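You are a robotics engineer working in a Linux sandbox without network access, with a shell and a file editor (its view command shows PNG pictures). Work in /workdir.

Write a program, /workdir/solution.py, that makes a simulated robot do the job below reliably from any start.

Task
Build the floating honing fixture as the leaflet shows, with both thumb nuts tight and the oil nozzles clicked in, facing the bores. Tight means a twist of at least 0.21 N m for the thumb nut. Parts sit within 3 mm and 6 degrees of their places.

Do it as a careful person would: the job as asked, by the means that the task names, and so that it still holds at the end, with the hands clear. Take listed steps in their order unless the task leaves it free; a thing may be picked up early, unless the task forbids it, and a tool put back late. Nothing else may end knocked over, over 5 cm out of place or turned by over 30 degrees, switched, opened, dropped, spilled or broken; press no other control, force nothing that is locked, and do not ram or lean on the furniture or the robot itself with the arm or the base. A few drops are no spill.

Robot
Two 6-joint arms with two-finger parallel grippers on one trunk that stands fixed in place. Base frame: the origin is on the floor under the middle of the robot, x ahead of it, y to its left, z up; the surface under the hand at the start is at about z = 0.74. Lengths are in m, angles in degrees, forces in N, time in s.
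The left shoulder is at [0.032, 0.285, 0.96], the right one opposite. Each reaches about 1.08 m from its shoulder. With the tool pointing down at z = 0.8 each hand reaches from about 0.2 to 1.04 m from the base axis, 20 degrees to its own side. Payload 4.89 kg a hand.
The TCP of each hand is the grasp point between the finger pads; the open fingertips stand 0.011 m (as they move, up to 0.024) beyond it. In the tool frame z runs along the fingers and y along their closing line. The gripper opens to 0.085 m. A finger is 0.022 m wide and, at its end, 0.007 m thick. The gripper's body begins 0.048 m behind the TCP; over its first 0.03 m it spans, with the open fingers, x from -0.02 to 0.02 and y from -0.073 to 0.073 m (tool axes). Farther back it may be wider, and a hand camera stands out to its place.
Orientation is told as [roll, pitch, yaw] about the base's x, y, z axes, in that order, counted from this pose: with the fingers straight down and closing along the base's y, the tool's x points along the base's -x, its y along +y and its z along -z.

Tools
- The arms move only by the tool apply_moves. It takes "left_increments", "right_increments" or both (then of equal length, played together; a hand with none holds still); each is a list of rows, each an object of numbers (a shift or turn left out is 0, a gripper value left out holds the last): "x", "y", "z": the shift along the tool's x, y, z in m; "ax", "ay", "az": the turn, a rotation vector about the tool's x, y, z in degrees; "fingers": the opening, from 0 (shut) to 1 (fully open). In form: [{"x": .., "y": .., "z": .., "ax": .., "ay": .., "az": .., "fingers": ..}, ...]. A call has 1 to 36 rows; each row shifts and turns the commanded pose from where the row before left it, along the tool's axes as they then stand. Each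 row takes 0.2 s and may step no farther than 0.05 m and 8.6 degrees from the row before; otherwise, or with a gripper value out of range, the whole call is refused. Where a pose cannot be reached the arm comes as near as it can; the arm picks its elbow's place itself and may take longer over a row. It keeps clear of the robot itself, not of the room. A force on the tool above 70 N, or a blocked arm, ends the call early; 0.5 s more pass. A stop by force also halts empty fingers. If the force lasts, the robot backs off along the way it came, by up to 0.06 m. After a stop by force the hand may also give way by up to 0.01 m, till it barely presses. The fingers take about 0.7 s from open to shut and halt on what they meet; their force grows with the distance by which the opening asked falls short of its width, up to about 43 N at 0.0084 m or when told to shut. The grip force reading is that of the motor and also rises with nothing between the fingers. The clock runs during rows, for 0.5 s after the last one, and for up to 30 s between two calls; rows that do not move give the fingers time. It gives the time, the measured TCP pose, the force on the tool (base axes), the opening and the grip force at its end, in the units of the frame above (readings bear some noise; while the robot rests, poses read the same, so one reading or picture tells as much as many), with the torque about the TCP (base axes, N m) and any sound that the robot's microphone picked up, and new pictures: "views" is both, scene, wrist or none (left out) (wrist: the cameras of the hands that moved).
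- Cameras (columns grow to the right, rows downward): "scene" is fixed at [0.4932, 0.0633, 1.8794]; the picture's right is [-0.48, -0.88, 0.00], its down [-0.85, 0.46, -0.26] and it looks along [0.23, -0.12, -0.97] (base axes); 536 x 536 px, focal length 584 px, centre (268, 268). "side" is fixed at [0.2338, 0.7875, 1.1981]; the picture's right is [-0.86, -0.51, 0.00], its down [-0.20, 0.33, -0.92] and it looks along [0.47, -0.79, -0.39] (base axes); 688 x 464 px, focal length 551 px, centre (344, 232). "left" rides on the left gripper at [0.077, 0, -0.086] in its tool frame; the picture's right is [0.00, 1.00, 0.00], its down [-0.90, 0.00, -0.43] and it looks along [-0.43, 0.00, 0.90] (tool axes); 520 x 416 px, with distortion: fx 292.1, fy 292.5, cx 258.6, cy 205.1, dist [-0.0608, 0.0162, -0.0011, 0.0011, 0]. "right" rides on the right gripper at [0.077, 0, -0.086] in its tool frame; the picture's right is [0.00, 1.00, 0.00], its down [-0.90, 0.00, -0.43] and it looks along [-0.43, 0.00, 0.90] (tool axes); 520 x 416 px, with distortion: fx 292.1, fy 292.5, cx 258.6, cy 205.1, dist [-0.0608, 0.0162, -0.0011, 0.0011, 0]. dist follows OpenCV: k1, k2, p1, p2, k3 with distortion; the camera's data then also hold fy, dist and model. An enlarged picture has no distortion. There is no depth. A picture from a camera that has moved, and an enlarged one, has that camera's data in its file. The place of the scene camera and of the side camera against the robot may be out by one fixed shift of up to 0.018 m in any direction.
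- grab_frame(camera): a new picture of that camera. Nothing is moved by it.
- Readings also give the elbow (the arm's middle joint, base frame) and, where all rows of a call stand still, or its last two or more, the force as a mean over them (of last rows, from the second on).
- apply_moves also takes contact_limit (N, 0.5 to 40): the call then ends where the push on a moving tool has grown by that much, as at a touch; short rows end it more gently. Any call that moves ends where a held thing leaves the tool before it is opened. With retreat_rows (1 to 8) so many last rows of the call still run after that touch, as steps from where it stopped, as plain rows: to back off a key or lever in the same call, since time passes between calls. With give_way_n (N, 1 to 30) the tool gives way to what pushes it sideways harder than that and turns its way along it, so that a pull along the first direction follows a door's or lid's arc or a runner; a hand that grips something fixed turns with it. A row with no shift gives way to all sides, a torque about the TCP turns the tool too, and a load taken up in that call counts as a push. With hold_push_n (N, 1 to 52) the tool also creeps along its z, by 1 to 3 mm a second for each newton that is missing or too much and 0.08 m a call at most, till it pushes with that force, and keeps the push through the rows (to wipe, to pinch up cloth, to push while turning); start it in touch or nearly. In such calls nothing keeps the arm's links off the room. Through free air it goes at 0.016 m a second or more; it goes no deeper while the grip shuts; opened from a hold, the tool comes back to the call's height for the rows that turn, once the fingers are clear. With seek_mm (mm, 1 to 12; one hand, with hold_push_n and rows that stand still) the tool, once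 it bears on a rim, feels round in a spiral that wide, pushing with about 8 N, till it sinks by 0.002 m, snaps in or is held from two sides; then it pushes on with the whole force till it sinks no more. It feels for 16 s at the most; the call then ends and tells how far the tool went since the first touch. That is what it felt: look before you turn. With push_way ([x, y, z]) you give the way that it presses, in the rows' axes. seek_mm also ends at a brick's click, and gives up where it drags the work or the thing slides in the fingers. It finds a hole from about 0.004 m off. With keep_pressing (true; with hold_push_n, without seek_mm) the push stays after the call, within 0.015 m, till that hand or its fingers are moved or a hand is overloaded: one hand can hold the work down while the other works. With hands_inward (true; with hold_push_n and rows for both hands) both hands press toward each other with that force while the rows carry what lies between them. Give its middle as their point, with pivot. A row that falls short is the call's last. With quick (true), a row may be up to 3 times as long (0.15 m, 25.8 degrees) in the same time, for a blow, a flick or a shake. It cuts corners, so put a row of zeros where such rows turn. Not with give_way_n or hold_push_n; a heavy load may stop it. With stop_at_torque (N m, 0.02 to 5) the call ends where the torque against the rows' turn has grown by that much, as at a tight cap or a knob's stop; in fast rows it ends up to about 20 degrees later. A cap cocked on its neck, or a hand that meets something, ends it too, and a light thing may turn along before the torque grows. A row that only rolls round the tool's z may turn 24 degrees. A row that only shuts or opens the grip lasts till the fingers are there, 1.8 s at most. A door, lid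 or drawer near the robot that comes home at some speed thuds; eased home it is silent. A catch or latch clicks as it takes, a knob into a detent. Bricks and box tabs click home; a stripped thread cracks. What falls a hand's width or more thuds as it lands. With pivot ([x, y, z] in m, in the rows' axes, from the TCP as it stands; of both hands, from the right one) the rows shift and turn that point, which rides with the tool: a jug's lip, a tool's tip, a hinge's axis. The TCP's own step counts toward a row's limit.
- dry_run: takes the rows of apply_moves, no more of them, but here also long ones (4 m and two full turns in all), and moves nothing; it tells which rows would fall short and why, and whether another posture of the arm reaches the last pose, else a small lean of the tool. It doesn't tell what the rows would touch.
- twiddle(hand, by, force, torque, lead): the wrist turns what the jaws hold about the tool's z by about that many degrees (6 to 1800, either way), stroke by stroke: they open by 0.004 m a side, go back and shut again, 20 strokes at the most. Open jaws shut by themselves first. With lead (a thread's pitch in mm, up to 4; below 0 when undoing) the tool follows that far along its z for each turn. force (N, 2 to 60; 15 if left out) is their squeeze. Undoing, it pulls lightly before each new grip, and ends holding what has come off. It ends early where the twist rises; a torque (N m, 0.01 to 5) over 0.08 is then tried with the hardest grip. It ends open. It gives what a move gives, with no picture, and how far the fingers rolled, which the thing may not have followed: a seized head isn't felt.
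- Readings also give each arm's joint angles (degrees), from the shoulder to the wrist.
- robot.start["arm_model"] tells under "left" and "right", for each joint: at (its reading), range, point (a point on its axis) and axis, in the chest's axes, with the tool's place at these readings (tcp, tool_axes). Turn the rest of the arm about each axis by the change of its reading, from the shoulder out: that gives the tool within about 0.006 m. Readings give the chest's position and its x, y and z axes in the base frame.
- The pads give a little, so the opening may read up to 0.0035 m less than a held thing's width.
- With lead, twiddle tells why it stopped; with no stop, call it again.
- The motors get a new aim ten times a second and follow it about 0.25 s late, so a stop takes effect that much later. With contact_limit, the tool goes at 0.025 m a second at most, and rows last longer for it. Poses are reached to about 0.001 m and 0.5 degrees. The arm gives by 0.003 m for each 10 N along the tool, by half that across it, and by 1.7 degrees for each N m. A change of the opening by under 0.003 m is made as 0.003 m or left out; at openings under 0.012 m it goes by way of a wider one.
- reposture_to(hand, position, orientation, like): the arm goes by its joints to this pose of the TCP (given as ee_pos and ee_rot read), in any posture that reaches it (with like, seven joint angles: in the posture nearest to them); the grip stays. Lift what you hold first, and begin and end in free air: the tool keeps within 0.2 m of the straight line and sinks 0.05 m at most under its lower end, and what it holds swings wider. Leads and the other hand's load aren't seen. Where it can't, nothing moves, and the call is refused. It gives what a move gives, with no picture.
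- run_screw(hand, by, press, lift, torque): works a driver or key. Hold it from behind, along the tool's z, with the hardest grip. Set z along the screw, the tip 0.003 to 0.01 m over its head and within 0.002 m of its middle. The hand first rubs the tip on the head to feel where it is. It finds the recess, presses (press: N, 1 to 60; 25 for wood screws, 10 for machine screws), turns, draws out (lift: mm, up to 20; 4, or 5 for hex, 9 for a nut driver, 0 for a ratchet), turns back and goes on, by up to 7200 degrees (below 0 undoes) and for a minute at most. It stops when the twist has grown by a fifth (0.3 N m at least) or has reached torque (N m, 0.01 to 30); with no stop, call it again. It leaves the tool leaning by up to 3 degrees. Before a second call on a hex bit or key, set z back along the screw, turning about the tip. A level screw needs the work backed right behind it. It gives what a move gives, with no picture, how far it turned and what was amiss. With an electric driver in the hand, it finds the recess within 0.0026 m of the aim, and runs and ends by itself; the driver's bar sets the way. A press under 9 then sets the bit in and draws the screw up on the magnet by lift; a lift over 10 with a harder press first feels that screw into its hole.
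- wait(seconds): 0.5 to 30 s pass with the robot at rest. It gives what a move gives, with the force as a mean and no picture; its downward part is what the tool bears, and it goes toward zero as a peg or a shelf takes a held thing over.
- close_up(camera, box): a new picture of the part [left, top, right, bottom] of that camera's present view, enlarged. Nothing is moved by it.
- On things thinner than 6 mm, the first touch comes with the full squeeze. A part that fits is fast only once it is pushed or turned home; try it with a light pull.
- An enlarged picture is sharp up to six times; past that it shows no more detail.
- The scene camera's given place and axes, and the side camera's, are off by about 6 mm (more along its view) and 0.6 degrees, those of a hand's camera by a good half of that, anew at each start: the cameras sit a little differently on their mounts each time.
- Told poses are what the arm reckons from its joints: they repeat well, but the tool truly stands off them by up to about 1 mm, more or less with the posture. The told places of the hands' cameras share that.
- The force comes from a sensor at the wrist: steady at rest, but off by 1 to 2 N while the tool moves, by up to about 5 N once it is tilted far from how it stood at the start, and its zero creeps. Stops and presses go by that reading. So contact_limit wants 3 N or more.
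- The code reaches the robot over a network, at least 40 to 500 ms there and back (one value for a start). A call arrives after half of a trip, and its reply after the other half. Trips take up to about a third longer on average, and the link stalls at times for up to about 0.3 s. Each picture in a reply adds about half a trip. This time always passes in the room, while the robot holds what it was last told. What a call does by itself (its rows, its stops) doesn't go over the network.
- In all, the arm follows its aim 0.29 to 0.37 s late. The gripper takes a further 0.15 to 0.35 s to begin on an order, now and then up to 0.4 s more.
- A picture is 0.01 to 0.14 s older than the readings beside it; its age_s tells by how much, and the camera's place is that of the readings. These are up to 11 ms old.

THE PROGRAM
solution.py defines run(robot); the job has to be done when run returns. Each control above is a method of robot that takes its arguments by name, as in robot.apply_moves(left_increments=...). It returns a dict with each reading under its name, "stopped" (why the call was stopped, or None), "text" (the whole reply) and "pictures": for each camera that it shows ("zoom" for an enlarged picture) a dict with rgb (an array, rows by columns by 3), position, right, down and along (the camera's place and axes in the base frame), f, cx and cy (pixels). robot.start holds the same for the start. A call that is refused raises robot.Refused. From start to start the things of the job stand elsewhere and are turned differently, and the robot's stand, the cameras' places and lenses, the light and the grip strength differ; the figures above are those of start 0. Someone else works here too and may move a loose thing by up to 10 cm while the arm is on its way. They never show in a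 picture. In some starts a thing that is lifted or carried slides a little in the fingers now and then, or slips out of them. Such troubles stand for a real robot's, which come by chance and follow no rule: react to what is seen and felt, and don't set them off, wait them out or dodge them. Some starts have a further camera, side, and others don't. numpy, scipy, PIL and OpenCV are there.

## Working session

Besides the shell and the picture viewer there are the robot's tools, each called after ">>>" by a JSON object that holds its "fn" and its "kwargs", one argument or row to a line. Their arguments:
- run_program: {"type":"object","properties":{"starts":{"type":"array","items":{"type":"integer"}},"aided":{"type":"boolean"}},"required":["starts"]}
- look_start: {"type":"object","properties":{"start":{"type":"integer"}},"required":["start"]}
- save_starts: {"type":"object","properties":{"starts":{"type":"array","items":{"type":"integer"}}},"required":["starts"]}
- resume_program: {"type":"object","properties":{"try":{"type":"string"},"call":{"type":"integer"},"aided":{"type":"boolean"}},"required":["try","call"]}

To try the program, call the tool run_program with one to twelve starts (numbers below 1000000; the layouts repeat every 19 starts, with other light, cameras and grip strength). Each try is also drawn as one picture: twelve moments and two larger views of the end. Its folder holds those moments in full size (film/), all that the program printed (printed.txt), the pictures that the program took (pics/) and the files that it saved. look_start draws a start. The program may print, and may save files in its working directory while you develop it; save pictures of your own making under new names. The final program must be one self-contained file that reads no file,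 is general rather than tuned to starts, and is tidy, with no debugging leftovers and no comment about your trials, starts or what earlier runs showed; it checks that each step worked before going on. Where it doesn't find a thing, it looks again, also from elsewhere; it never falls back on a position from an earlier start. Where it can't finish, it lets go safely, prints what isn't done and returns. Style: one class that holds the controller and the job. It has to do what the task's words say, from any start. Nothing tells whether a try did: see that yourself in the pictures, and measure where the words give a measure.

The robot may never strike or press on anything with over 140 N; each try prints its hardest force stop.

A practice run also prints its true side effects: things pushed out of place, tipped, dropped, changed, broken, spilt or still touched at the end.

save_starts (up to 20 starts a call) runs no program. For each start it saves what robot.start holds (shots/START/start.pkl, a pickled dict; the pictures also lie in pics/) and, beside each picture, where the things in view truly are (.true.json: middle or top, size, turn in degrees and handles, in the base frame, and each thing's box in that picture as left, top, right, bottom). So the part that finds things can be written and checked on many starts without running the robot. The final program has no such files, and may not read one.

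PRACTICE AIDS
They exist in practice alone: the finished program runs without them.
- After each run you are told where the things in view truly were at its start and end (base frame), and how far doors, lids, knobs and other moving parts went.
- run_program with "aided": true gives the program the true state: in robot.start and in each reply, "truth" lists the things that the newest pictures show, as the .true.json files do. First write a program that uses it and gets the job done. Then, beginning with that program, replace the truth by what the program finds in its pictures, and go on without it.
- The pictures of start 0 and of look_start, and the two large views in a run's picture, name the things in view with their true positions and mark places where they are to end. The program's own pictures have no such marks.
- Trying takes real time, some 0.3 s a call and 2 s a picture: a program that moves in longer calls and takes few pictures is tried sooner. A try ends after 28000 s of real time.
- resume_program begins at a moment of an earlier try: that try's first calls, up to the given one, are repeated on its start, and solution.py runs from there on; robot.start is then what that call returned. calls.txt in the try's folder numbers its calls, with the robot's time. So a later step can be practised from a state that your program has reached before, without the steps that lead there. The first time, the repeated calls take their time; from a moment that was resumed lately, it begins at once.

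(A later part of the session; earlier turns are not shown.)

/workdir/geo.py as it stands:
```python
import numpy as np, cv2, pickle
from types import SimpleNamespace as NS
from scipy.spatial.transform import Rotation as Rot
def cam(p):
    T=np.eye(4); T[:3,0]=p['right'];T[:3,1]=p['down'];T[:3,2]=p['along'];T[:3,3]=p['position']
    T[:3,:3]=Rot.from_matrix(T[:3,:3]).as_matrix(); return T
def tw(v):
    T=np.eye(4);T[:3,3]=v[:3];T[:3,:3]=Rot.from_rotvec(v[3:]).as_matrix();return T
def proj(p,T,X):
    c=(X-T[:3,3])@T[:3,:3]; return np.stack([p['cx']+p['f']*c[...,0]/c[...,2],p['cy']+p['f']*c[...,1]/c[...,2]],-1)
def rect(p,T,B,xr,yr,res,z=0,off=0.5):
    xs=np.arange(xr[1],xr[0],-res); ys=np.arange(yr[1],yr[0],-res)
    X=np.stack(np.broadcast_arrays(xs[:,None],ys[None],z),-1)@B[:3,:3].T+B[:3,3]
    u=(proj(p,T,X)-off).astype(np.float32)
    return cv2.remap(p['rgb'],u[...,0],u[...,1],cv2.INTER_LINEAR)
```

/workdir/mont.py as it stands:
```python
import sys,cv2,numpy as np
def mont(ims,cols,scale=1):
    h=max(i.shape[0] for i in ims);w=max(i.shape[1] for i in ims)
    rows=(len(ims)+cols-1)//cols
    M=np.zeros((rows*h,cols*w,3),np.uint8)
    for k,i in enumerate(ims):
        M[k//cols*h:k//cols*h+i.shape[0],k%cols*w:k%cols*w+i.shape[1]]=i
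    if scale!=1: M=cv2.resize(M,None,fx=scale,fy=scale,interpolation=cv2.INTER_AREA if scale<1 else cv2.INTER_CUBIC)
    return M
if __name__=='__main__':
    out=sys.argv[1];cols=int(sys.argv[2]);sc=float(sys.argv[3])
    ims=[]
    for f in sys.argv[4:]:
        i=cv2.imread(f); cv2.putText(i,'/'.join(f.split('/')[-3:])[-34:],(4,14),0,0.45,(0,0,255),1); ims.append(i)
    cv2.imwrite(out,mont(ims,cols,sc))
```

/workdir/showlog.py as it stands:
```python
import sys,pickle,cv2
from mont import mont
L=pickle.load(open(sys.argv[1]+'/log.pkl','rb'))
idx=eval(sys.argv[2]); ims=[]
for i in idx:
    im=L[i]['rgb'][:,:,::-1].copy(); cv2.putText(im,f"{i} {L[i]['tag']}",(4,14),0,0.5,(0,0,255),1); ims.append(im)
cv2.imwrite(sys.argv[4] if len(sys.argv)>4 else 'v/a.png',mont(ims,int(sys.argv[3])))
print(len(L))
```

>>> {"fn": "run_program", "kwargs": {
  "starts": [19,20,21,22,23,24,25,26,27,28,29,30]
}}

```text
start 19: the program ran to its end; ended at 8 s after 11 calls; force stops 0; side effects: none; picture: runs/006_start19/film.png
truly, at the start (base frame, m): bronze guide sleeve middle [0.854, 0.096, 0.749], turned -132.0 degrees; brass float ring middle [0.663, 0.122, 0.748], turned -61.0 degrees; black nest middle [0.627, 0.392, 0.749], turned -46.0 degrees; raw bushing middle [0.69, -0.112, 0.75], turned 105.0 degrees; spacer sleeve middle [0.624, -0.235, 0.761], turned 49.0 degrees; bronze guide sleeve middle [1.057, 0.23, 0.749], turned 77.0 degrees; brass float ring middle [0.868, 0.218, 0.748], turned -90.0 degrees; black nest middle [0.949, -0.029, 0.749], turned -132.0 degrees; raw bushing middle [0.913, -0.116, 0.75], turned -87.0 degrees; spacer sleeve middle [0.659, -0.417, 0.761], turned -121.0 degrees; blue clamp bridge middle [0.894, 0.303,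 0.756], turned 176.0 degrees; thumb nut middle [0.845, -0.211, 0.75], turned -140.0 degrees; oil nozzle middle [0.704, -0.305, 0.745], turned 70.0 degrees; thumb nut middle [0.879, -0.36, 0.75], turned 1.0 degrees; oil nozzle middle [0.958, -0.201, 0.745], turned 71.0 degrees
truly, at the end (base frame, m): bronze guide sleeve middle [0.854, 0.096, 0.749], turned -132.0 degrees; brass float ring middle [0.663, 0.122, 0.748], turned -61.0 degrees; black nest middle [0.627, 0.392, 0.749], turned -46.0 degrees; raw bushing middle [0.69, -0.112, 0.75], turned 105.0 degrees; spacer sleeve middle [0.624, -0.235, 0.761], turned 49.0 degrees; bronze guide sleeve middle [1.057, 0.23, 0.749], turned 77.0 degrees; brass float ring middle [0.868, 0.218, 0.748], turned -90.0 degrees; black nest middle [0.949, -0.029, 0.749], turned -132.0 degrees; raw bushing middle [0.913, -0.116, 0.75], turned -87.0 degrees; spacer sleeve middle [0.659, -0.417, 0.761], turned -121.0 degrees; blue clamp bridge middle [0.894, 0.303, 0.756], turned 176.0 degrees; thumb nut middle [0.845, -0.211, 0.75], turned -140.0 degrees; oil nozzle middle [0.704, -0.305, 0.745], turned 70.0 degrees; thumb nut middle [0.879, -0.36, 0.75], turned 1.0 degrees; oil nozzle middle [0.958, -0.201, 0.745], turned 71.0 degrees
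go left [0.36 0.55 1.  ] err [ 0.7 -0.7  0. ] [-0.2 -0.1  0.1] t 3.4 F [0.1, -0.3, 0.1] op 0.0851 None
go right [ 0.36 -0.55  1.  ] err [-0.2  0.5 -0.2] [ 0.1 -0.2  0. ] t 5.8 F [0.1, -0.2, 0.2] op 0.0851 None

start 20: the program ran to its end; ended at 8 s after 11 calls; force stops 0; side effects: none; picture: runs/006_start20/film.png
truly, at the start (base frame, m): bronze guide sleeve middle [0.701, 0.05, 0.749], turned 12.0 degrees; brass float ring middle [0.647, 0.158, 0.748], turned 60.0 degrees; black nest middle [0.693, 0.359, 0.749], turned -175.0 degrees; raw bushing middle [0.942, -0.102, 0.75], turned -26.0 degrees; spacer sleeve middle [1.006, -0.157, 0.761], turned 155.0 degrees; bronze guide sleeve middle [0.709, -0.033, 0.749], turned -77.0 degrees; brass float ring middle [0.901, 0.145, 0.748], turned -96.0 degrees; black nest middle [0.841, 0.374, 0.749], turned -101.0 degrees; raw bushing middle [0.788, -0.201, 0.75], turned -177.0 degrees; spacer sleeve middle [0.818, -0.491, 0.761], turned 164.0 degrees; blue clamp bridge middle [0.954, 0.345, 0.756], turned -73.0 degrees; thumb nut middle [0.637, -0.301, 0.75], turned 119.0 degrees; oil nozzle middle [0.84, -0.28, 0.745], turned 77.0 degrees; thumb nut middle [0.742, -0.446, 0.75], turned 70.0 degrees; oil nozzle middle [0.921, 0.003, 0.745], turned 116.0 degrees
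truly, at the end (base frame, m): bronze guide sleeve middle [0.701, 0.05, 0.749], turned 12.0 degrees; brass float ring middle [0.647, 0.158, 0.748], turned 60.0 degrees; black nest middle [0.693, 0.359, 0.749], turned -175.0 degrees; raw bushing middle [0.942, -0.102, 0.75], turned -26.0 degrees; spacer sleeve middle [1.006, -0.157, 0.761], turned 155.0 degrees; bronze guide sleeve middle [0.709, -0.033, 0.749], turned -77.0 degrees; brass float ring middle [0.901, 0.145, 0.748], turned -96.0 degrees; black nest middle [0.841, 0.374, 0.749], turned -101.0 degrees; raw bushing middle [0.788, -0.201, 0.75], turned -177.0 degrees; spacer sleeve middle [0.818, -0.491, 0.761], turned 164.0 degrees; blue clamp bridge middle [0.954, 0.345, 0.756], turned -73.0 degrees; thumb nut middle [0.637, -0.301, 0.75], turned 119.0 degrees; oil nozzle middle [0.84, -0.28, 0.745], turned 77.0 degrees; thumb nut middle [0.742, -0.446, 0.75], turned 70.0 degrees; oil nozzle middle [0.921, 0.003, 0.745], turned 116.0 degrees
go left [0.36 0.55 1.  ] err [ 0.1 -0.2  0.2] [-0.1 -0.2 -0. ] t 3.3 F [-0.6, 0.3, 0.0] op 0.0851 None
go right [ 0.36 -0.55  1.  ] err [-0.2  0.8  0.7] [ 0.2 -0.3  0. ] t 5.7 F [0.0, 0.0, 0.3] op 0.0851 None

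start 21: the program ran to its end; ended at 10 s after 11 calls; force stops 0; side effects: none; picture: runs/006_start21/film.png
truly, at the start (base frame, m): bronze guide sleeve middle [0.946, 0.173, 0.749], turned 140.0 degrees; brass float ring middle [0.808, 0.476, 0.748], turned 29.0 degrees; black nest middle [0.54, 0.326, 0.749], turned 102.0 degrees; raw bushing middle [0.706, 0.188, 0.75], turned 115.0 degrees; spacer sleeve middle [0.743, 0.034, 0.761], turned 145.0 degrees; bronze guide sleeve middle [0.7, 0.093, 0.749], turned 156.0 degrees; brass float ring middle [1.068, 0.369, 0.748], turned -21.0 degrees; black nest middle [0.859, 0.404, 0.749], turned 105.0 degrees; raw bushing middle [0.884, 0.292, 0.75], turned -168.0 degrees; spacer sleeve middle [0.918, -0.343, 0.761], turned -114.0 degrees; blue clamp bridge middle [0.77, 0.405, 0.755], turned -106.0 degrees; thumb nut middle [0.719, -0.261, 0.75], turned 19.0 degrees; oil nozzle middle [0.754, -0.132, 0.745], turned 146.0 degrees; thumb nut middle [0.848, -0.134, 0.75], turned -166.0 degrees; oil nozzle middle [0.639, -0.2, 0.745], turned -83.0 degrees
truly, at the end (base frame, m): bronze guide sleeve middle [0.946, 0.173, 0.749], turned 140.0 degrees; brass float ring middle [0.808, 0.476, 0.748], turned 29.0 degrees; black nest middle [0.54, 0.326, 0.749], turned 102.0 degrees; raw bushing middle [0.706, 0.188, 0.75], turned 115.0 degrees; spacer sleeve middle [0.743, 0.034, 0.761], turned 145.0 degrees; bronze guide sleeve middle [0.7, 0.093, 0.749], turned 156.0 degrees; brass float ring middle [1.068, 0.369, 0.748], turned -21.0 degrees; black nest middle [0.859, 0.404, 0.749], turned 105.0 degrees; raw bushing middle [0.884, 0.292, 0.75], turned -168.0 degrees; spacer sleeve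 middle [0.918, -0.343, 0.761], turned -114.0 degrees; blue clamp bridge middle [0.77, 0.405, 0.755], turned -106.0 degrees; thumb nut middle [0.719, -0.261, 0.75], turned 19.0 degrees; oil nozzle middle [0.754, -0.132, 0.745], turned 146.0 degrees; thumb nut middle [0.848, -0.134, 0.75], turned -166.0 degrees; oil nozzle middle [0.639, -0.2, 0.745], turned -83.0 degrees
go left [0.36 0.55 1.  ] err [-1.3 -1.   0.1] [-0.2 -0.2 -0. ] t 2.6 F [0.4, -0.4, 0.0] op 0.0853 None
go right [ 0.36 -0.55  1.  ] err [-0.2  0.4 -0.3] [ 0.1 -0.2  0. ] t 5.8 F [0.8, -0.2, 1.5] op 0.0853 None

start 22: the program ran to its end; ended at 8 s after 11 calls; force stops 0; side effects: none; picture: runs/006_start22/film.png
truly, at the start (base frame, m): bronze guide sleeve middle [0.663, 0.139, 0.749], turned -151.0 degrees; brass float ring middle [0.866, 0.466, 0.748], turned -125.0 degrees; black nest middle [0.567, 0.173, 0.749], turned -160.0 degrees; raw bushing middle [1.02, -0.225, 0.75], turned -78.0 degrees; spacer sleeve middle [0.762, -0.294, 0.761], turned -109.0 degrees; bronze guide sleeve middle [0.724, 0.457, 0.749], turned 134.0 degrees; brass float ring middle [0.741, 0.267, 0.748], turned 36.0 degrees; black nest middle [1.102, 0.371, 0.749], turned 149.0 degrees; raw bushing middle [0.824, -0.055, 0.75], turned 146.0 degrees; spacer sleeve middle [0.715, -0.039, 0.761], turned -159.0 degrees; blue clamp bridge middle [0.954, 0.041, 0.746], turned 88.0 degrees; thumb nut middle [0.74, 0.054, 0.75], turned -113.0 degrees; oil nozzle middle [0.829, -0.187, 0.745], turned 101.0 degrees; thumb nut middle [0.632, -0.014, 0.75], turned -104.0 degrees; oil nozzle middle [0.652, -0.2, 0.745], turned -111.0 degrees
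truly, at the end (base frame, m): bronze guide sleeve middle [0.663, 0.139, 0.749], turned -151.0 degrees; brass float ring middle [0.866, 0.466, 0.748], turned -125.0 degrees; black nest middle [0.567, 0.173, 0.749], turned -160.0 degrees; raw bushing middle [1.02, -0.225, 0.75], turned -78.0 degrees; spacer sleeve middle [0.762, -0.294, 0.761], turned -109.0 degrees; bronze guide sleeve middle [0.724, 0.457, 0.749], turned 134.0 degrees; brass float ring middle [0.741, 0.267, 0.748], turned 36.0 degrees; black nest middle [1.102, 0.371, 0.749], turned 149.0 degrees; raw bushing middle [0.824, -0.055, 0.75], turned 146.0 degrees; spacer sleeve middle [0.715, -0.039, 0.761], turned -159.0 degrees; blue clamp bridge middle [0.954, 0.041, 0.746], turned 88.0 degrees; thumb nut middle [0.74, 0.054, 0.75], turned -113.0 degrees; oil nozzle middle [0.829, -0.187, 0.745], turned 101.0 degrees; thumb nut middle [0.632, -0.014, 0.75], turned -104.0 degrees; oil nozzle middle [0.652, -0.2, 0.745], turned -111.0 degrees
go left [0.36 0.55 1.  ] err [ 0.4  0.5 -0.1] [-0.1 -0.1 -0. ] t 2.9 F [0.3, -0.3, -0.1] op 0.0851 None
go right [ 0.36 -0.55  1.  ] err [-0.7 -0.4  0.1] [ 0.2 -0.2  0. ] t 5.8 F [-0.6, 1.3, -0.4] op 0.0851 None

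start 23: the program ran to its end; ended at 9 s after 11 calls; force stops 0; side effects: none; picture: runs/006_start23/film.png
truly, at the start (base frame, m): bronze guide sleeve middle [0.563, 0.272, 0.749], turned -30.0 degrees; brass float ring middle [0.734, 0.21, 0.748], turned 147.0 degrees; black nest middle [0.92, 0.215, 0.749], turned -79.0 degrees; raw bushing middle [0.64, 0.097, 0.75], turned 168.0 degrees; spacer sleeve middle [0.782, -0.209, 0.761], turned -29.0 degrees; bronze guide sleeve middle [0.905, 0.129, 0.749], turned 8.0 degrees; brass float ring middle [1.049, 0.34, 0.748], turned -100.0 degrees; black nest middle [0.76, 0.382, 0.749], turned 3.0 degrees; raw bushing middle [0.967, 0.06, 0.75], turned 159.0 degrees; spacer sleeve middle [0.668, -0.292, 0.761], turned 8.0 degrees; blue clamp bridge middle [0.867, 0.35, 0.746], turned 87.0 degrees; thumb nut middle [0.72, 0.045, 0.75], turned -167.0 degrees; oil nozzle middle [0.848, 0.146, 0.765], turned 118.0 degrees; thumb nut middle [0.77, -0.294, 0.75], turned 95.0 degrees; oil nozzle middle [0.975, -0.244, 0.749], turned -20.0 degrees
truly, at the end (base frame, m): bronze guide sleeve middle [0.563, 0.272, 0.749], turned -30.0 degrees; brass float ring middle [0.734, 0.21, 0.748], turned 147.0 degrees; black nest middle [0.92, 0.215, 0.749], turned -79.0 degrees; raw bushing middle [0.64, 0.097, 0.75], turned 168.0 degrees; spacer sleeve middle [0.782, -0.209, 0.761], turned -29.0 degrees; bronze guide sleeve middle [0.905, 0.129, 0.749], turned 8.0 degrees; brass float ring middle [1.049, 0.34, 0.748], turned -100.0 degrees; black nest middle [0.76, 0.382, 0.749], turned 3.0 degrees; raw bushing middle [0.967, 0.06, 0.75], turned 159.0 degrees; spacer sleeve middle [0.668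, -0.292, 0.761], turned 8.0 degrees; blue clamp bridge middle [0.867, 0.35, 0.746], turned 87.0 degrees; thumb nut middle [0.72, 0.045, 0.75], turned -167.0 degrees; oil nozzle middle [0.848, 0.146, 0.765], turned 118.0 degrees; thumb nut middle [0.77, -0.294, 0.75], turned 95.0 degrees; oil nozzle middle [0.975, -0.244, 0.749], turned -20.0 degrees
go left [0.36 0.55 1.  ] err [ 0.5 -0.4  0.3] [-0.1 -0.2 -0. ] t 2.2 F [-0.5, -0.1, 0.2] op 0.0853 None
go right [ 0.36 -0.55  1.  ] err [0.5 0.9 0.1] [ 0.2 -0.1  0. ] t 5.5 F [0.0, 0.0, 0.2] op 0.0853 None

start 24: the program ran to its end; ended at 8 s after 11 calls; force stops 0; side effects: none; picture: runs/006_start24/film.png
truly, at the start (base frame, m): bronze guide sleeve middle [0.858, 0.244, 0.749], turned -154.0 degrees; brass float ring middle [0.801, 0.539, 0.748], turned -33.0 degrees; black nest middle [0.945, 0.161, 0.749], turned 91.0 degrees; raw bushing middle [0.947, -0.313, 0.75], turned -25.0 degrees; spacer sleeve middle [0.611, -0.023, 0.761], turned -70.0 degrees; bronze guide sleeve middle [0.917, 0.028, 0.749], turned -16.0 degrees; brass float ring middle [1.116, 0.384, 0.748], turned -117.0 degrees; black nest middle [0.616, 0.324, 0.749], turned 44.0 degrees; raw bushing middle [0.716, 0.163, 0.75], turned 65.0 degrees; spacer sleeve middle [0.814, -0.236, 0.761], turned -126.0 degrees; blue clamp bridge middle [0.933, 0.392, 0.757], turned 30.0 degrees; thumb nut middle [0.878, -0.07, 0.75], turned -94.0 degrees; oil nozzle middle [0.641, 0.132, 0.745], turned 24.0 degrees; thumb nut middle [0.834, -0.318, 0.75], turned -68.0 degrees; oil nozzle middle [0.824, -0.38, 0.745], turned 112.0 degrees
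truly, at the end (base frame, m): bronze guide sleeve middle [0.858, 0.244, 0.749], turned -154.0 degrees; brass float ring middle [0.801, 0.539, 0.748], turned -33.0 degrees; black nest middle [0.945, 0.161, 0.749], turned 91.0 degrees; raw bushing middle [0.947, -0.313, 0.75], turned -25.0 degrees; spacer sleeve middle [0.611, -0.023, 0.761], turned -70.0 degrees; bronze guide sleeve middle [0.917, 0.028, 0.749], turned -16.0 degrees; brass float ring middle [1.116, 0.384, 0.748], turned -117.0 degrees; black nest middle [0.616, 0.324, 0.749], turned 44.0 degrees; raw bushing middle [0.716, 0.163, 0.75], turned 65.0 degrees; spacer sleeve middle [0.814, -0.236, 0.761], turned -126.0 degrees; blue clamp bridge middle [0.933, 0.392, 0.757], turned 30.0 degrees; thumb nut middle [0.878, -0.07, 0.75], turned -94.0 degrees; oil nozzle middle [0.641, 0.132, 0.745], turned 24.0 degrees; thumb nut middle [0.834, -0.318, 0.75], turned -68.0 degrees; oil nozzle middle [0.824, -0.38, 0.745], turned 112.0 degrees
go left [0.36 0.55 1.  ] err [ 0.  -0.7 -1.1] [-0.1 -0.2 -0. ] t 3.0 F [0.1, -0.6, 0.9] op 0.0853 None
go right [ 0.36 -0.55  1.  ] err [-0.3  0.5  0.4] [ 0.1 -0.1  0. ] t 6.0 F [0.5, 0.2, 0.0] op 0.0853 None

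start 25: the program ran to its end; ended at 9 s after 11 calls; force stops 0; side effects: none; picture: runs/006_start25/film.png
truly, at the start (base frame, m): bronze guide sleeve middle [0.765, -0.047, 0.749], turned 53.0 degrees; brass float ring middle [0.691, 0.129, 0.748], turned 177.0 degrees; black nest middle [0.861, 0.37, 0.749], turned 169.0 degrees; raw bushing middle [0.649, -0.259, 0.75], turned -36.0 degrees; spacer sleeve middle [0.971, 0.097, 0.761], turned 105.0 degrees; bronze guide sleeve middle [0.967, -0.063, 0.749], turned -167.0 degrees; brass float ring middle [0.827, 0.251, 0.748], turned -112.0 degrees; black nest middle [0.883, 0.479, 0.749], turned 16.0 degrees; raw bushing middle [0.745, -0.26, 0.75], turned 115.0 degrees; spacer sleeve middle [0.959, -0.426, 0.761], turned 59.0 degrees; blue clamp bridge middle [0.778, 0.212, 0.762], turned -148.0 degrees; thumb nut middle [0.852, -0.253, 0.75], turned -126.0 degrees; oil nozzle middle [0.928, -0.139, 0.745], turned 79.0 degrees; thumb nut middle [0.672, -0.126, 0.75], turned 117.0 degrees; oil nozzle middle [0.862, -0.355, 0.745], turned 0.0 degrees
truly, at the end (base frame, m): bronze guide sleeve middle [0.765, -0.047, 0.749], turned 53.0 degrees; brass float ring middle [0.691, 0.129, 0.748], turned 177.0 degrees; black nest middle [0.861, 0.37, 0.749], turned 169.0 degrees; raw bushing middle [0.649, -0.259, 0.75], turned -36.0 degrees; spacer sleeve middle [0.971, 0.097, 0.761], turned 105.0 degrees; bronze guide sleeve middle [0.967, -0.063, 0.749], turned -167.0 degrees; brass float ring middle [0.827, 0.251, 0.748], turned -112.0 degrees; black nest middle [0.883, 0.479, 0.749], turned 16.0 degrees; raw bushing middle [0.745, -0.26, 0.75], turned 115.0 degrees; spacer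 sleeve middle [0.959, -0.426, 0.761], turned 59.0 degrees; blue clamp bridge middle [0.778, 0.212, 0.762], turned -148.0 degrees; thumb nut middle [0.852, -0.253, 0.75], turned -126.0 degrees; oil nozzle middle [0.928, -0.139, 0.745], turned 79.0 degrees; thumb nut middle [0.672, -0.126, 0.75], turned 117.0 degrees; oil nozzle middle [0.862, -0.355, 0.745], turned 0.0 degrees
go left [0.36 0.55 1.  ] err [-0.1 -0.3 -0.8] [-0.2 -0.1 -0. ] t 3.1 F [0.6, 0.0, 0.0] op 0.0853 None
go right [ 0.36 -0.55  1.  ] err [-0.9  0.2 -0.3] [ 0.2 -0.1  0. ] t 5.6 F [0.2, -0.2, -0.4] op 0.0853 None

start 26: the program ran to its end; ended at 9 s after 11 calls; force stops 0; side effects: none; picture: runs/006_start26/film.png
truly, at the start (base frame, m): bronze guide sleeve middle [0.847, 0.282, 0.749], turned -95.0 degrees; brass float ring middle [0.624, 0.174, 0.748], turned 67.0 degrees; black nest middle [0.628, 0.312, 0.749], turned -109.0 degrees; raw bushing middle [0.909, 0.121, 0.75], turned -55.0 degrees; spacer sleeve middle [0.95, 0.012, 0.761], turned -176.0 degrees; bronze guide sleeve middle [0.783, 0.551, 0.749], turned -178.0 degrees; brass float ring middle [0.738, 0.377, 0.748], turned 59.0 degrees; black nest middle [0.901, 0.513, 0.749], turned 78.0 degrees; raw bushing middle [0.719, 0.029, 0.75], turned 100.0 degrees; spacer sleeve middle [1.023, 0.094, 0.761], turned -136.0 degrees; blue clamp bridge middle [0.923, 0.401, 0.757], turned 13.0 degrees; thumb nut middle [0.8, -0.137, 0.75], turned -136.0 degrees; oil nozzle middle [0.752, -0.327, 0.745], turned -141.0 degrees; thumb nut middle [0.892, -0.156, 0.75], turned 37.0 degrees; oil nozzle middle [1.013, -0.305, 0.745], turned -125.0 degrees
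truly, at the end (base frame, m): bronze guide sleeve middle [0.847, 0.282, 0.749], turned -95.0 degrees; brass float ring middle [0.624, 0.174, 0.748], turned 67.0 degrees; black nest middle [0.628, 0.312, 0.749], turned -109.0 degrees; raw bushing middle [0.909, 0.121, 0.75], turned -55.0 degrees; spacer sleeve middle [0.95, 0.012, 0.761], turned -176.0 degrees; bronze guide sleeve middle [0.783, 0.551, 0.749], turned -178.0 degrees; brass float ring middle [0.738, 0.377, 0.748], turned 59.0 degrees; black nest middle [0.901, 0.513, 0.749], turned 78.0 degrees; raw bushing middle [0.719, 0.029, 0.75], turned 100.0 degrees; spacer sleeve middle [1.023, 0.094, 0.761], turned -136.0 degrees; blue clamp bridge middle [0.923, 0.401, 0.757], turned 13.0 degrees; thumb nut middle [0.8, -0.137, 0.75], turned -136.0 degrees; oil nozzle middle [0.752, -0.327, 0.745], turned -141.0 degrees; thumb nut middle [0.892, -0.156, 0.75], turned 37.0 degrees; oil nozzle middle [1.013, -0.305, 0.745], turned -125.0 degrees
go left [0.36 0.55 1.  ] err [-0.4  0.3  0.1] [-0.2 -0.2  0.1] t 2.4 F [-0.6, 0.1, -0.2] op 0.0851 None
go right [ 0.36 -0.55  1.  ] err [-0.3  0.8 -1.2] [ 0.2 -0.1  0. ] t 5.5 F [0.1, 0.5, -0.1] op 0.0851 None

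start 27: the program ran to its end; ended at 8 s after 11 calls; force stops 0; side effects: none; picture: runs/006_start27/film.png
truly, at the start (base frame, m): bronze guide sleeve middle [0.738, -0.131, 0.749], turned 171.0 degrees; brass float ring middle [0.73, 0.158, 0.748], turned 97.0 degrees; black nest middle [0.686, 0.02, 0.749], turned -107.0 degrees; raw bushing middle [0.918, 0.05, 0.75], turned -170.0 degrees; spacer sleeve middle [0.858, -0.156, 0.761], turned 25.0 degrees; bronze guide sleeve middle [0.927, 0.126, 0.749], turned 126.0 degrees; brass float ring middle [0.784, 0.458, 0.748], turned -29.0 degrees; black nest middle [0.94, 0.421, 0.749], turned -120.0 degrees; raw bushing middle [1.035, -0.302, 0.75], turned 144.0 degrees; spacer sleeve middle [0.728, -0.457, 0.761], turned -141.0 degrees; blue clamp bridge middle [0.756, 0.275, 0.746], turned 28.0 degrees; thumb nut middle [0.759, -0.348, 0.75], turned -157.0 degrees; oil nozzle middle [0.625, -0.158, 0.745], turned 36.0 degrees; thumb nut middle [0.757, -0.266, 0.75], turned 91.0 degrees; oil nozzle middle [0.852, -0.321, 0.745], turned 106.0 degrees
truly, at the end (base frame, m): bronze guide sleeve middle [0.738, -0.131, 0.749], turned 171.0 degrees; brass float ring middle [0.73, 0.158, 0.748], turned 97.0 degrees; black nest middle [0.686, 0.02, 0.749], turned -107.0 degrees; raw bushing middle [0.918, 0.05, 0.75], turned -170.0 degrees; spacer sleeve middle [0.858, -0.156, 0.761], turned 25.0 degrees; bronze guide sleeve middle [0.927, 0.126, 0.749], turned 126.0 degrees; brass float ring middle [0.784, 0.458, 0.748], turned -29.0 degrees; black nest middle [0.94, 0.421, 0.749], turned -120.0 degrees; raw bushing middle [1.035, -0.302, 0.75], turned 144.0 degrees; spacer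 sleeve middle [0.728, -0.457, 0.761], turned -141.0 degrees; blue clamp bridge middle [0.756, 0.275, 0.746], turned 28.0 degrees; thumb nut middle [0.759, -0.348, 0.75], turned -157.0 degrees; oil nozzle middle [0.625, -0.158, 0.745], turned 36.0 degrees; thumb nut middle [0.757, -0.266, 0.75], turned 91.0 degrees; oil nozzle middle [0.852, -0.321, 0.745], turned 106.0 degrees
go left [0.36 0.55 1.  ] err [-0.6 -0.7 -0.3] [-0.2 -0.1 -0. ] t 3.2 F [0.4, -0.4, -0.2] op 0.0852 None
go right [ 0.36 -0.55  1.  ] err [-0.3  0.6  0. ] [ 0.1 -0.1  0. ] t 6.0 F [0.6, -0.1, 0.3] op 0.0852 None

start 28: the program ran to its end; ended at 8 s after 11 calls; force stops 0; side effects: none; picture: runs/006_start28/film.png
truly, at the start (base frame, m): bronze guide sleeve middle [0.569, 0.149, 0.749], turned 25.0 degrees; brass float ring middle [0.69, 0.472, 0.748], turned 103.0 degrees; black nest middle [0.713, 0.383, 0.749], turned 104.0 degrees; raw bushing middle [0.678, 0.026, 0.75], turned -49.0 degrees; spacer sleeve middle [0.709, -0.445, 0.761], turned 60.0 degrees; bronze guide sleeve middle [0.942, -0.096, 0.749], turned 161.0 degrees; brass float ring middle [0.951, 0.083, 0.748], turned -49.0 degrees; black nest middle [0.864, 0.286, 0.749], turned 131.0 degrees; raw bushing middle [0.657, -0.179, 0.75], turned 159.0 degrees; spacer sleeve middle [0.613, -0.288, 0.761], turned 42.0 degrees; blue clamp bridge middle [0.812, 0.274, 0.746], turned 114.0 degrees; thumb nut middle [0.905, -0.348, 0.75], turned 86.0 degrees; oil nozzle middle [0.879, -0.22, 0.745], turned 148.0 degrees; thumb nut middle [0.797, -0.197, 0.75], turned -99.0 degrees; oil nozzle middle [1.024, -0.259, 0.745], turned 48.0 degrees
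truly, at the end (base frame, m): bronze guide sleeve middle [0.569, 0.149, 0.749], turned 25.0 degrees; brass float ring middle [0.69, 0.472, 0.748], turned 103.0 degrees; black nest middle [0.713, 0.383, 0.749], turned 104.0 degrees; raw bushing middle [0.678, 0.026, 0.75], turned -49.0 degrees; spacer sleeve middle [0.709, -0.445, 0.761], turned 60.0 degrees; bronze guide sleeve middle [0.942, -0.096, 0.749], turned 161.0 degrees; brass float ring middle [0.951, 0.083, 0.748], turned -49.0 degrees; black nest middle [0.864, 0.286, 0.749], turned 131.0 degrees; raw bushing middle [0.657, -0.179, 0.75], turned 159.0 degrees; spacer sleeve middle [0.613, -0.288, 0.761], turned 42.0 degrees; blue clamp bridge middle [0.812, 0.274, 0.746], turned 114.0 degrees; thumb nut middle [0.905, -0.348, 0.75], turned 86.0 degrees; oil nozzle middle [0.879, -0.22, 0.745], turned 148.0 degrees; thumb nut middle [0.797, -0.197, 0.75], turned -99.0 degrees; oil nozzle middle [1.024, -0.259, 0.745], turned 48.0 degrees
go left [0.36 0.55 1.  ] err [ 0.4 -1.  -1.4] [-0.2 -0.2 -0. ] t 3.1 F [0.5, -0.3, 0.0] op 0.0853 None
go right [ 0.36 -0.55  1.  ] err [-0.4  1.3  0.2] [ 0.1 -0.1  0.1] t 5.8 F [0.8, 0.1, 0.1] op 0.0853 None

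start 29: the program ran to its end; ended at 7 s after 11 calls; force stops 0; side effects: none; picture: runs/006_start29/film.png
truly, at the start (base frame, m): bronze guide sleeve middle [0.98, -0.007, 0.749], turned -123.0 degrees; brass float ring middle [0.62, 0.19, 0.748], turned -31.0 degrees; black nest middle [0.788, 0.326, 0.749], turned -59.0 degrees; raw bushing middle [0.752, -0.235, 0.75], turned 38.0 degrees; spacer sleeve middle [0.824, -0.158, 0.761], turned 70.0 degrees; bronze guide sleeve middle [0.694, -0.094, 0.749], turned 4.0 degrees; brass float ring middle [0.896, 0.327, 0.748], turned 66.0 degrees; black nest middle [0.961, 0.425, 0.749], turned -40.0 degrees; raw bushing middle [1.065, -0.303, 0.75], turned -132.0 degrees; spacer sleeve middle [0.762, -0.135, 0.761], turned -166.0 degrees; blue clamp bridge middle [0.638, 0.171, 0.759], turned -28.0 degrees; thumb nut middle [0.892, -0.417, 0.75], turned -92.0 degrees; oil nozzle middle [0.729, -0.008, 0.745], turned -9.0 degrees; thumb nut middle [0.93, -0.36, 0.75], turned 5.0 degrees; oil nozzle middle [0.883, -0.27, 0.745], turned 44.0 degrees
truly, at the end (base frame, m): bronze guide sleeve middle [0.98, -0.007, 0.749], turned -123.0 degrees; brass float ring middle [0.62, 0.19, 0.748], turned -31.0 degrees; black nest middle [0.788, 0.326, 0.749], turned -59.0 degrees; raw bushing middle [0.752, -0.235, 0.75], turned 38.0 degrees; spacer sleeve middle [0.824, -0.158, 0.761], turned 70.0 degrees; bronze guide sleeve middle [0.694, -0.094, 0.749], turned 4.0 degrees; brass float ring middle [0.896, 0.327, 0.748], turned 66.0 degrees; black nest middle [0.961, 0.425, 0.749], turned -40.0 degrees; raw bushing middle [1.065, -0.303, 0.75], turned -132.0 degrees; spacer sleeve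 middle [0.762, -0.135, 0.761], turned -166.0 degrees; blue clamp bridge middle [0.638, 0.171, 0.759], turned -28.0 degrees; thumb nut middle [0.892, -0.417, 0.75], turned -92.0 degrees; oil nozzle middle [0.729, -0.008, 0.745], turned -9.0 degrees; thumb nut middle [0.93, -0.36, 0.75], turned 5.0 degrees; oil nozzle middle [0.883, -0.27, 0.745], turned 44.0 degrees
go left [0.36 0.55 1.  ] err [ 0.  -0.6 -0.5] [-0.1 -0.1 -0. ] t 3.2 F [0.0, 0.5, -0.6] op 0.0851 None
go right [ 0.36 -0.55  1.  ] err [-0.7  0.8  0.6] [ 0.2 -0.1  0. ] t 5.7 F [0.0, 0.6, 0.2] op 0.0851 None

start 30: the program ran to its end; ended at 7 s after 11 calls; force stops 0; side effects: none; picture: runs/006_start30/film.png
truly, at the start (base frame, m): bronze guide sleeve middle [0.842, 0.305, 0.749], turned -71.0 degrees; brass float ring middle [0.815, 0.227, 0.748], turned 8.0 degrees; black nest middle [0.714, 0.38, 0.749], turned 94.0 degrees; raw bushing middle [0.69, -0.042, 0.75], turned -124.0 degrees; spacer sleeve middle [0.74, -0.36, 0.761], turned 50.0 degrees; bronze guide sleeve middle [0.908, 0.121, 0.749], turned -2.0 degrees; brass float ring middle [0.62, 0.115, 0.748], turned 180.0 degrees; black nest middle [0.87, 0.44, 0.749], turned 144.0 degrees; raw bushing middle [0.631, -0.367, 0.75], turned 65.0 degrees; spacer sleeve middle [1.007, -0.153, 0.761], turned -177.0 degrees; blue clamp bridge middle [0.654, 0.135, 0.756], turned -8.0 degrees; thumb nut middle [0.995, -0.089, 0.75], turned -148.0 degrees; oil nozzle middle [0.799, -0.241, 0.745], turned -43.0 degrees; thumb nut middle [0.887, -0.466, 0.75], turned 46.0 degrees; oil nozzle middle [0.911, -0.103, 0.745], turned -4.0 degrees
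truly, at the end (base frame, m): bronze guide sleeve middle [0.842, 0.305, 0.749], turned -71.0 degrees; brass float ring middle [0.815, 0.227, 0.748], turned 8.0 degrees; black nest middle [0.714, 0.38, 0.749], turned 94.0 degrees; raw bushing middle [0.69, -0.042, 0.75], turned -124.0 degrees; spacer sleeve middle [0.74, -0.36, 0.761], turned 50.0 degrees; bronze guide sleeve middle [0.908, 0.121, 0.749], turned -2.0 degrees; brass float ring middle [0.62, 0.115, 0.748], turned 180.0 degrees; black nest middle [0.87, 0.44, 0.749], turned 144.0 degrees; raw bushing middle [0.631, -0.367, 0.75], turned 65.0 degrees; spacer sleeve middle [1.007, -0.153, 0.761], turned -177.0 degrees; blue clamp bridge middle [0.654, 0.135, 0.756], turned -8.0 degrees; thumb nut middle [0.995, -0.089, 0.75], turned -148.0 degrees; oil nozzle middle [0.799, -0.241, 0.745], turned -43.0 degrees; thumb nut middle [0.887, -0.466, 0.75], turned 46.0 degrees; oil nozzle middle [0.911, -0.103, 0.745], turned -4.0 degrees
go left [0.36 0.55 1.  ] err [ 0.4 -0.3 -0.1] [-0.1 -0.2  0.1] t 2.9 F [0.3, 0.4, 0.3] op 0.0851 None
go right [ 0.36 -0.55  1.  ] err [ 0.4  0.  -0.3] [ 0.2 -0.1  0. ] t 5.9 F [0.2, 0.6, -0.4] op 0.0851 None
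```

```bash
cd /workdir
cat > t3.py <<'E'
from geo import *
from mont import mont
import json,glob
def truth(s):
    T={}
    for f in glob.glob(f'shots/{s%19}/pics/*.true.json'):
        for t in json.load(open(f))['things']: T[(t['name'],tuple(t['centre']))]=t
    return list(T.values())
def mosaic(L):
    f=L[0]['f']; cx=max(p['cx'] for p in L); cy=max(p['cy'] for p in L)
    n=int(np.ceil(cx-min(p['cx'] for p in L)))+536
    M=np.zeros((n,n,3),np.uint8)
    for p in L:
        x=int(round(cx-p['cx'])); y=int(round(cy-p['cy'])); M[y:y+536,x:x+536]=p['rgb'][:n-y,:n-x]
    return dict(L[0],rgb=M,cx=cx,cy=cy)
if __name__=='__main__':
    I=[];J=[]
    for s in range(19,31):
        m=mosaic(pickle.load(open(f'runs/006_start{s}/log.pkl','rb')))
        im=rect(m,cam(m),np.eye(4),(0.35,1.3),(-0.7,0.7),0.001,z=0.756)
        I.append(cv2.resize(im,None,fx=.36,fy=.36,interpolation=cv2.INTER_AREA)[:,:,::-1])
        l=np.log(cv2.GaussianBlur(im.astype(np.float32),(0,0),0.8)+4)
        a=l[...,0]-l[...,1]; b=l[...,1]-l[...,2]; v=l[...,1]
        c=(slice(300,750),slice(250,1150)); a0,b0,v0=np.median(a[c]),np.median(b[c]),np.median(v[c])
        if s in (19,21,25,28):
            J.append(np.clip(np.dstack([128+(b-b0)*250,128+(v-v0)*60,128+(a-a0)*400]),0,255).astype(np.uint8)[150:800,200:1200])
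        print(s,np.round([a0,b0,v0],2),np.round(np.percentile(a[c]-a0,[10,90]),2),np.round(np.percentile(b[c]-b0,[10,90]),2),np.round(np.percentile(v[c]-v0,[10,90]),2))
    cv2.imwrite('v/a.png',mont(I,3)); cv2.imwrite('v/b.png',mont(J,2,0.8))
E
python3 t3.py
```

```text
19 [0.14 0.27 4.95] [-0.16  0.02] [-0.3   0.03] [-0.26  0.09]
20 [0.16 0.19 5.28] [-0.16  0.02] [-0.27  0.03] [-0.31  0.09]
21 [0.09 0.19 5.15] [-0.16  0.01] [-0.25  0.02] [-0.2   0.18]
22 [0.19 0.27 5.15] [-0.17  0.01] [-0.29  0.04] [-0.23  0.08]
23 [0.21 0.29 4.93] [-0.17  0.02] [-0.29  0.03] [-0.24  0.08]
24 [0.17 0.21 5.12] [-0.16  0.01] [-0.27  0.03] [-0.22  0.08]
25 [0.22 0.32 5.13] [-0.15  0.02] [-0.28  0.04] [-0.21  0.08]
26 [0.18 0.28 5.2 ] [-0.16  0.02] [-0.27  0.03] [-0.17  0.08]
27 [0.15 0.3  4.88] [-0.17  0.02] [-0.3   0.03] [-0.22  0.08]
28 [0.14 0.19 4.87] [-0.17  0.02] [-0.29  0.03] [-0.24  0.09]
29 [0.19 0.3  5.08] [-0.17  0.02] [-0.3   0.04] [-0.35  0.08]
30 [0.13 0.27 5.05] [-0.17  0.02] [-0.3   0.04] [-0.26  0.09]
```

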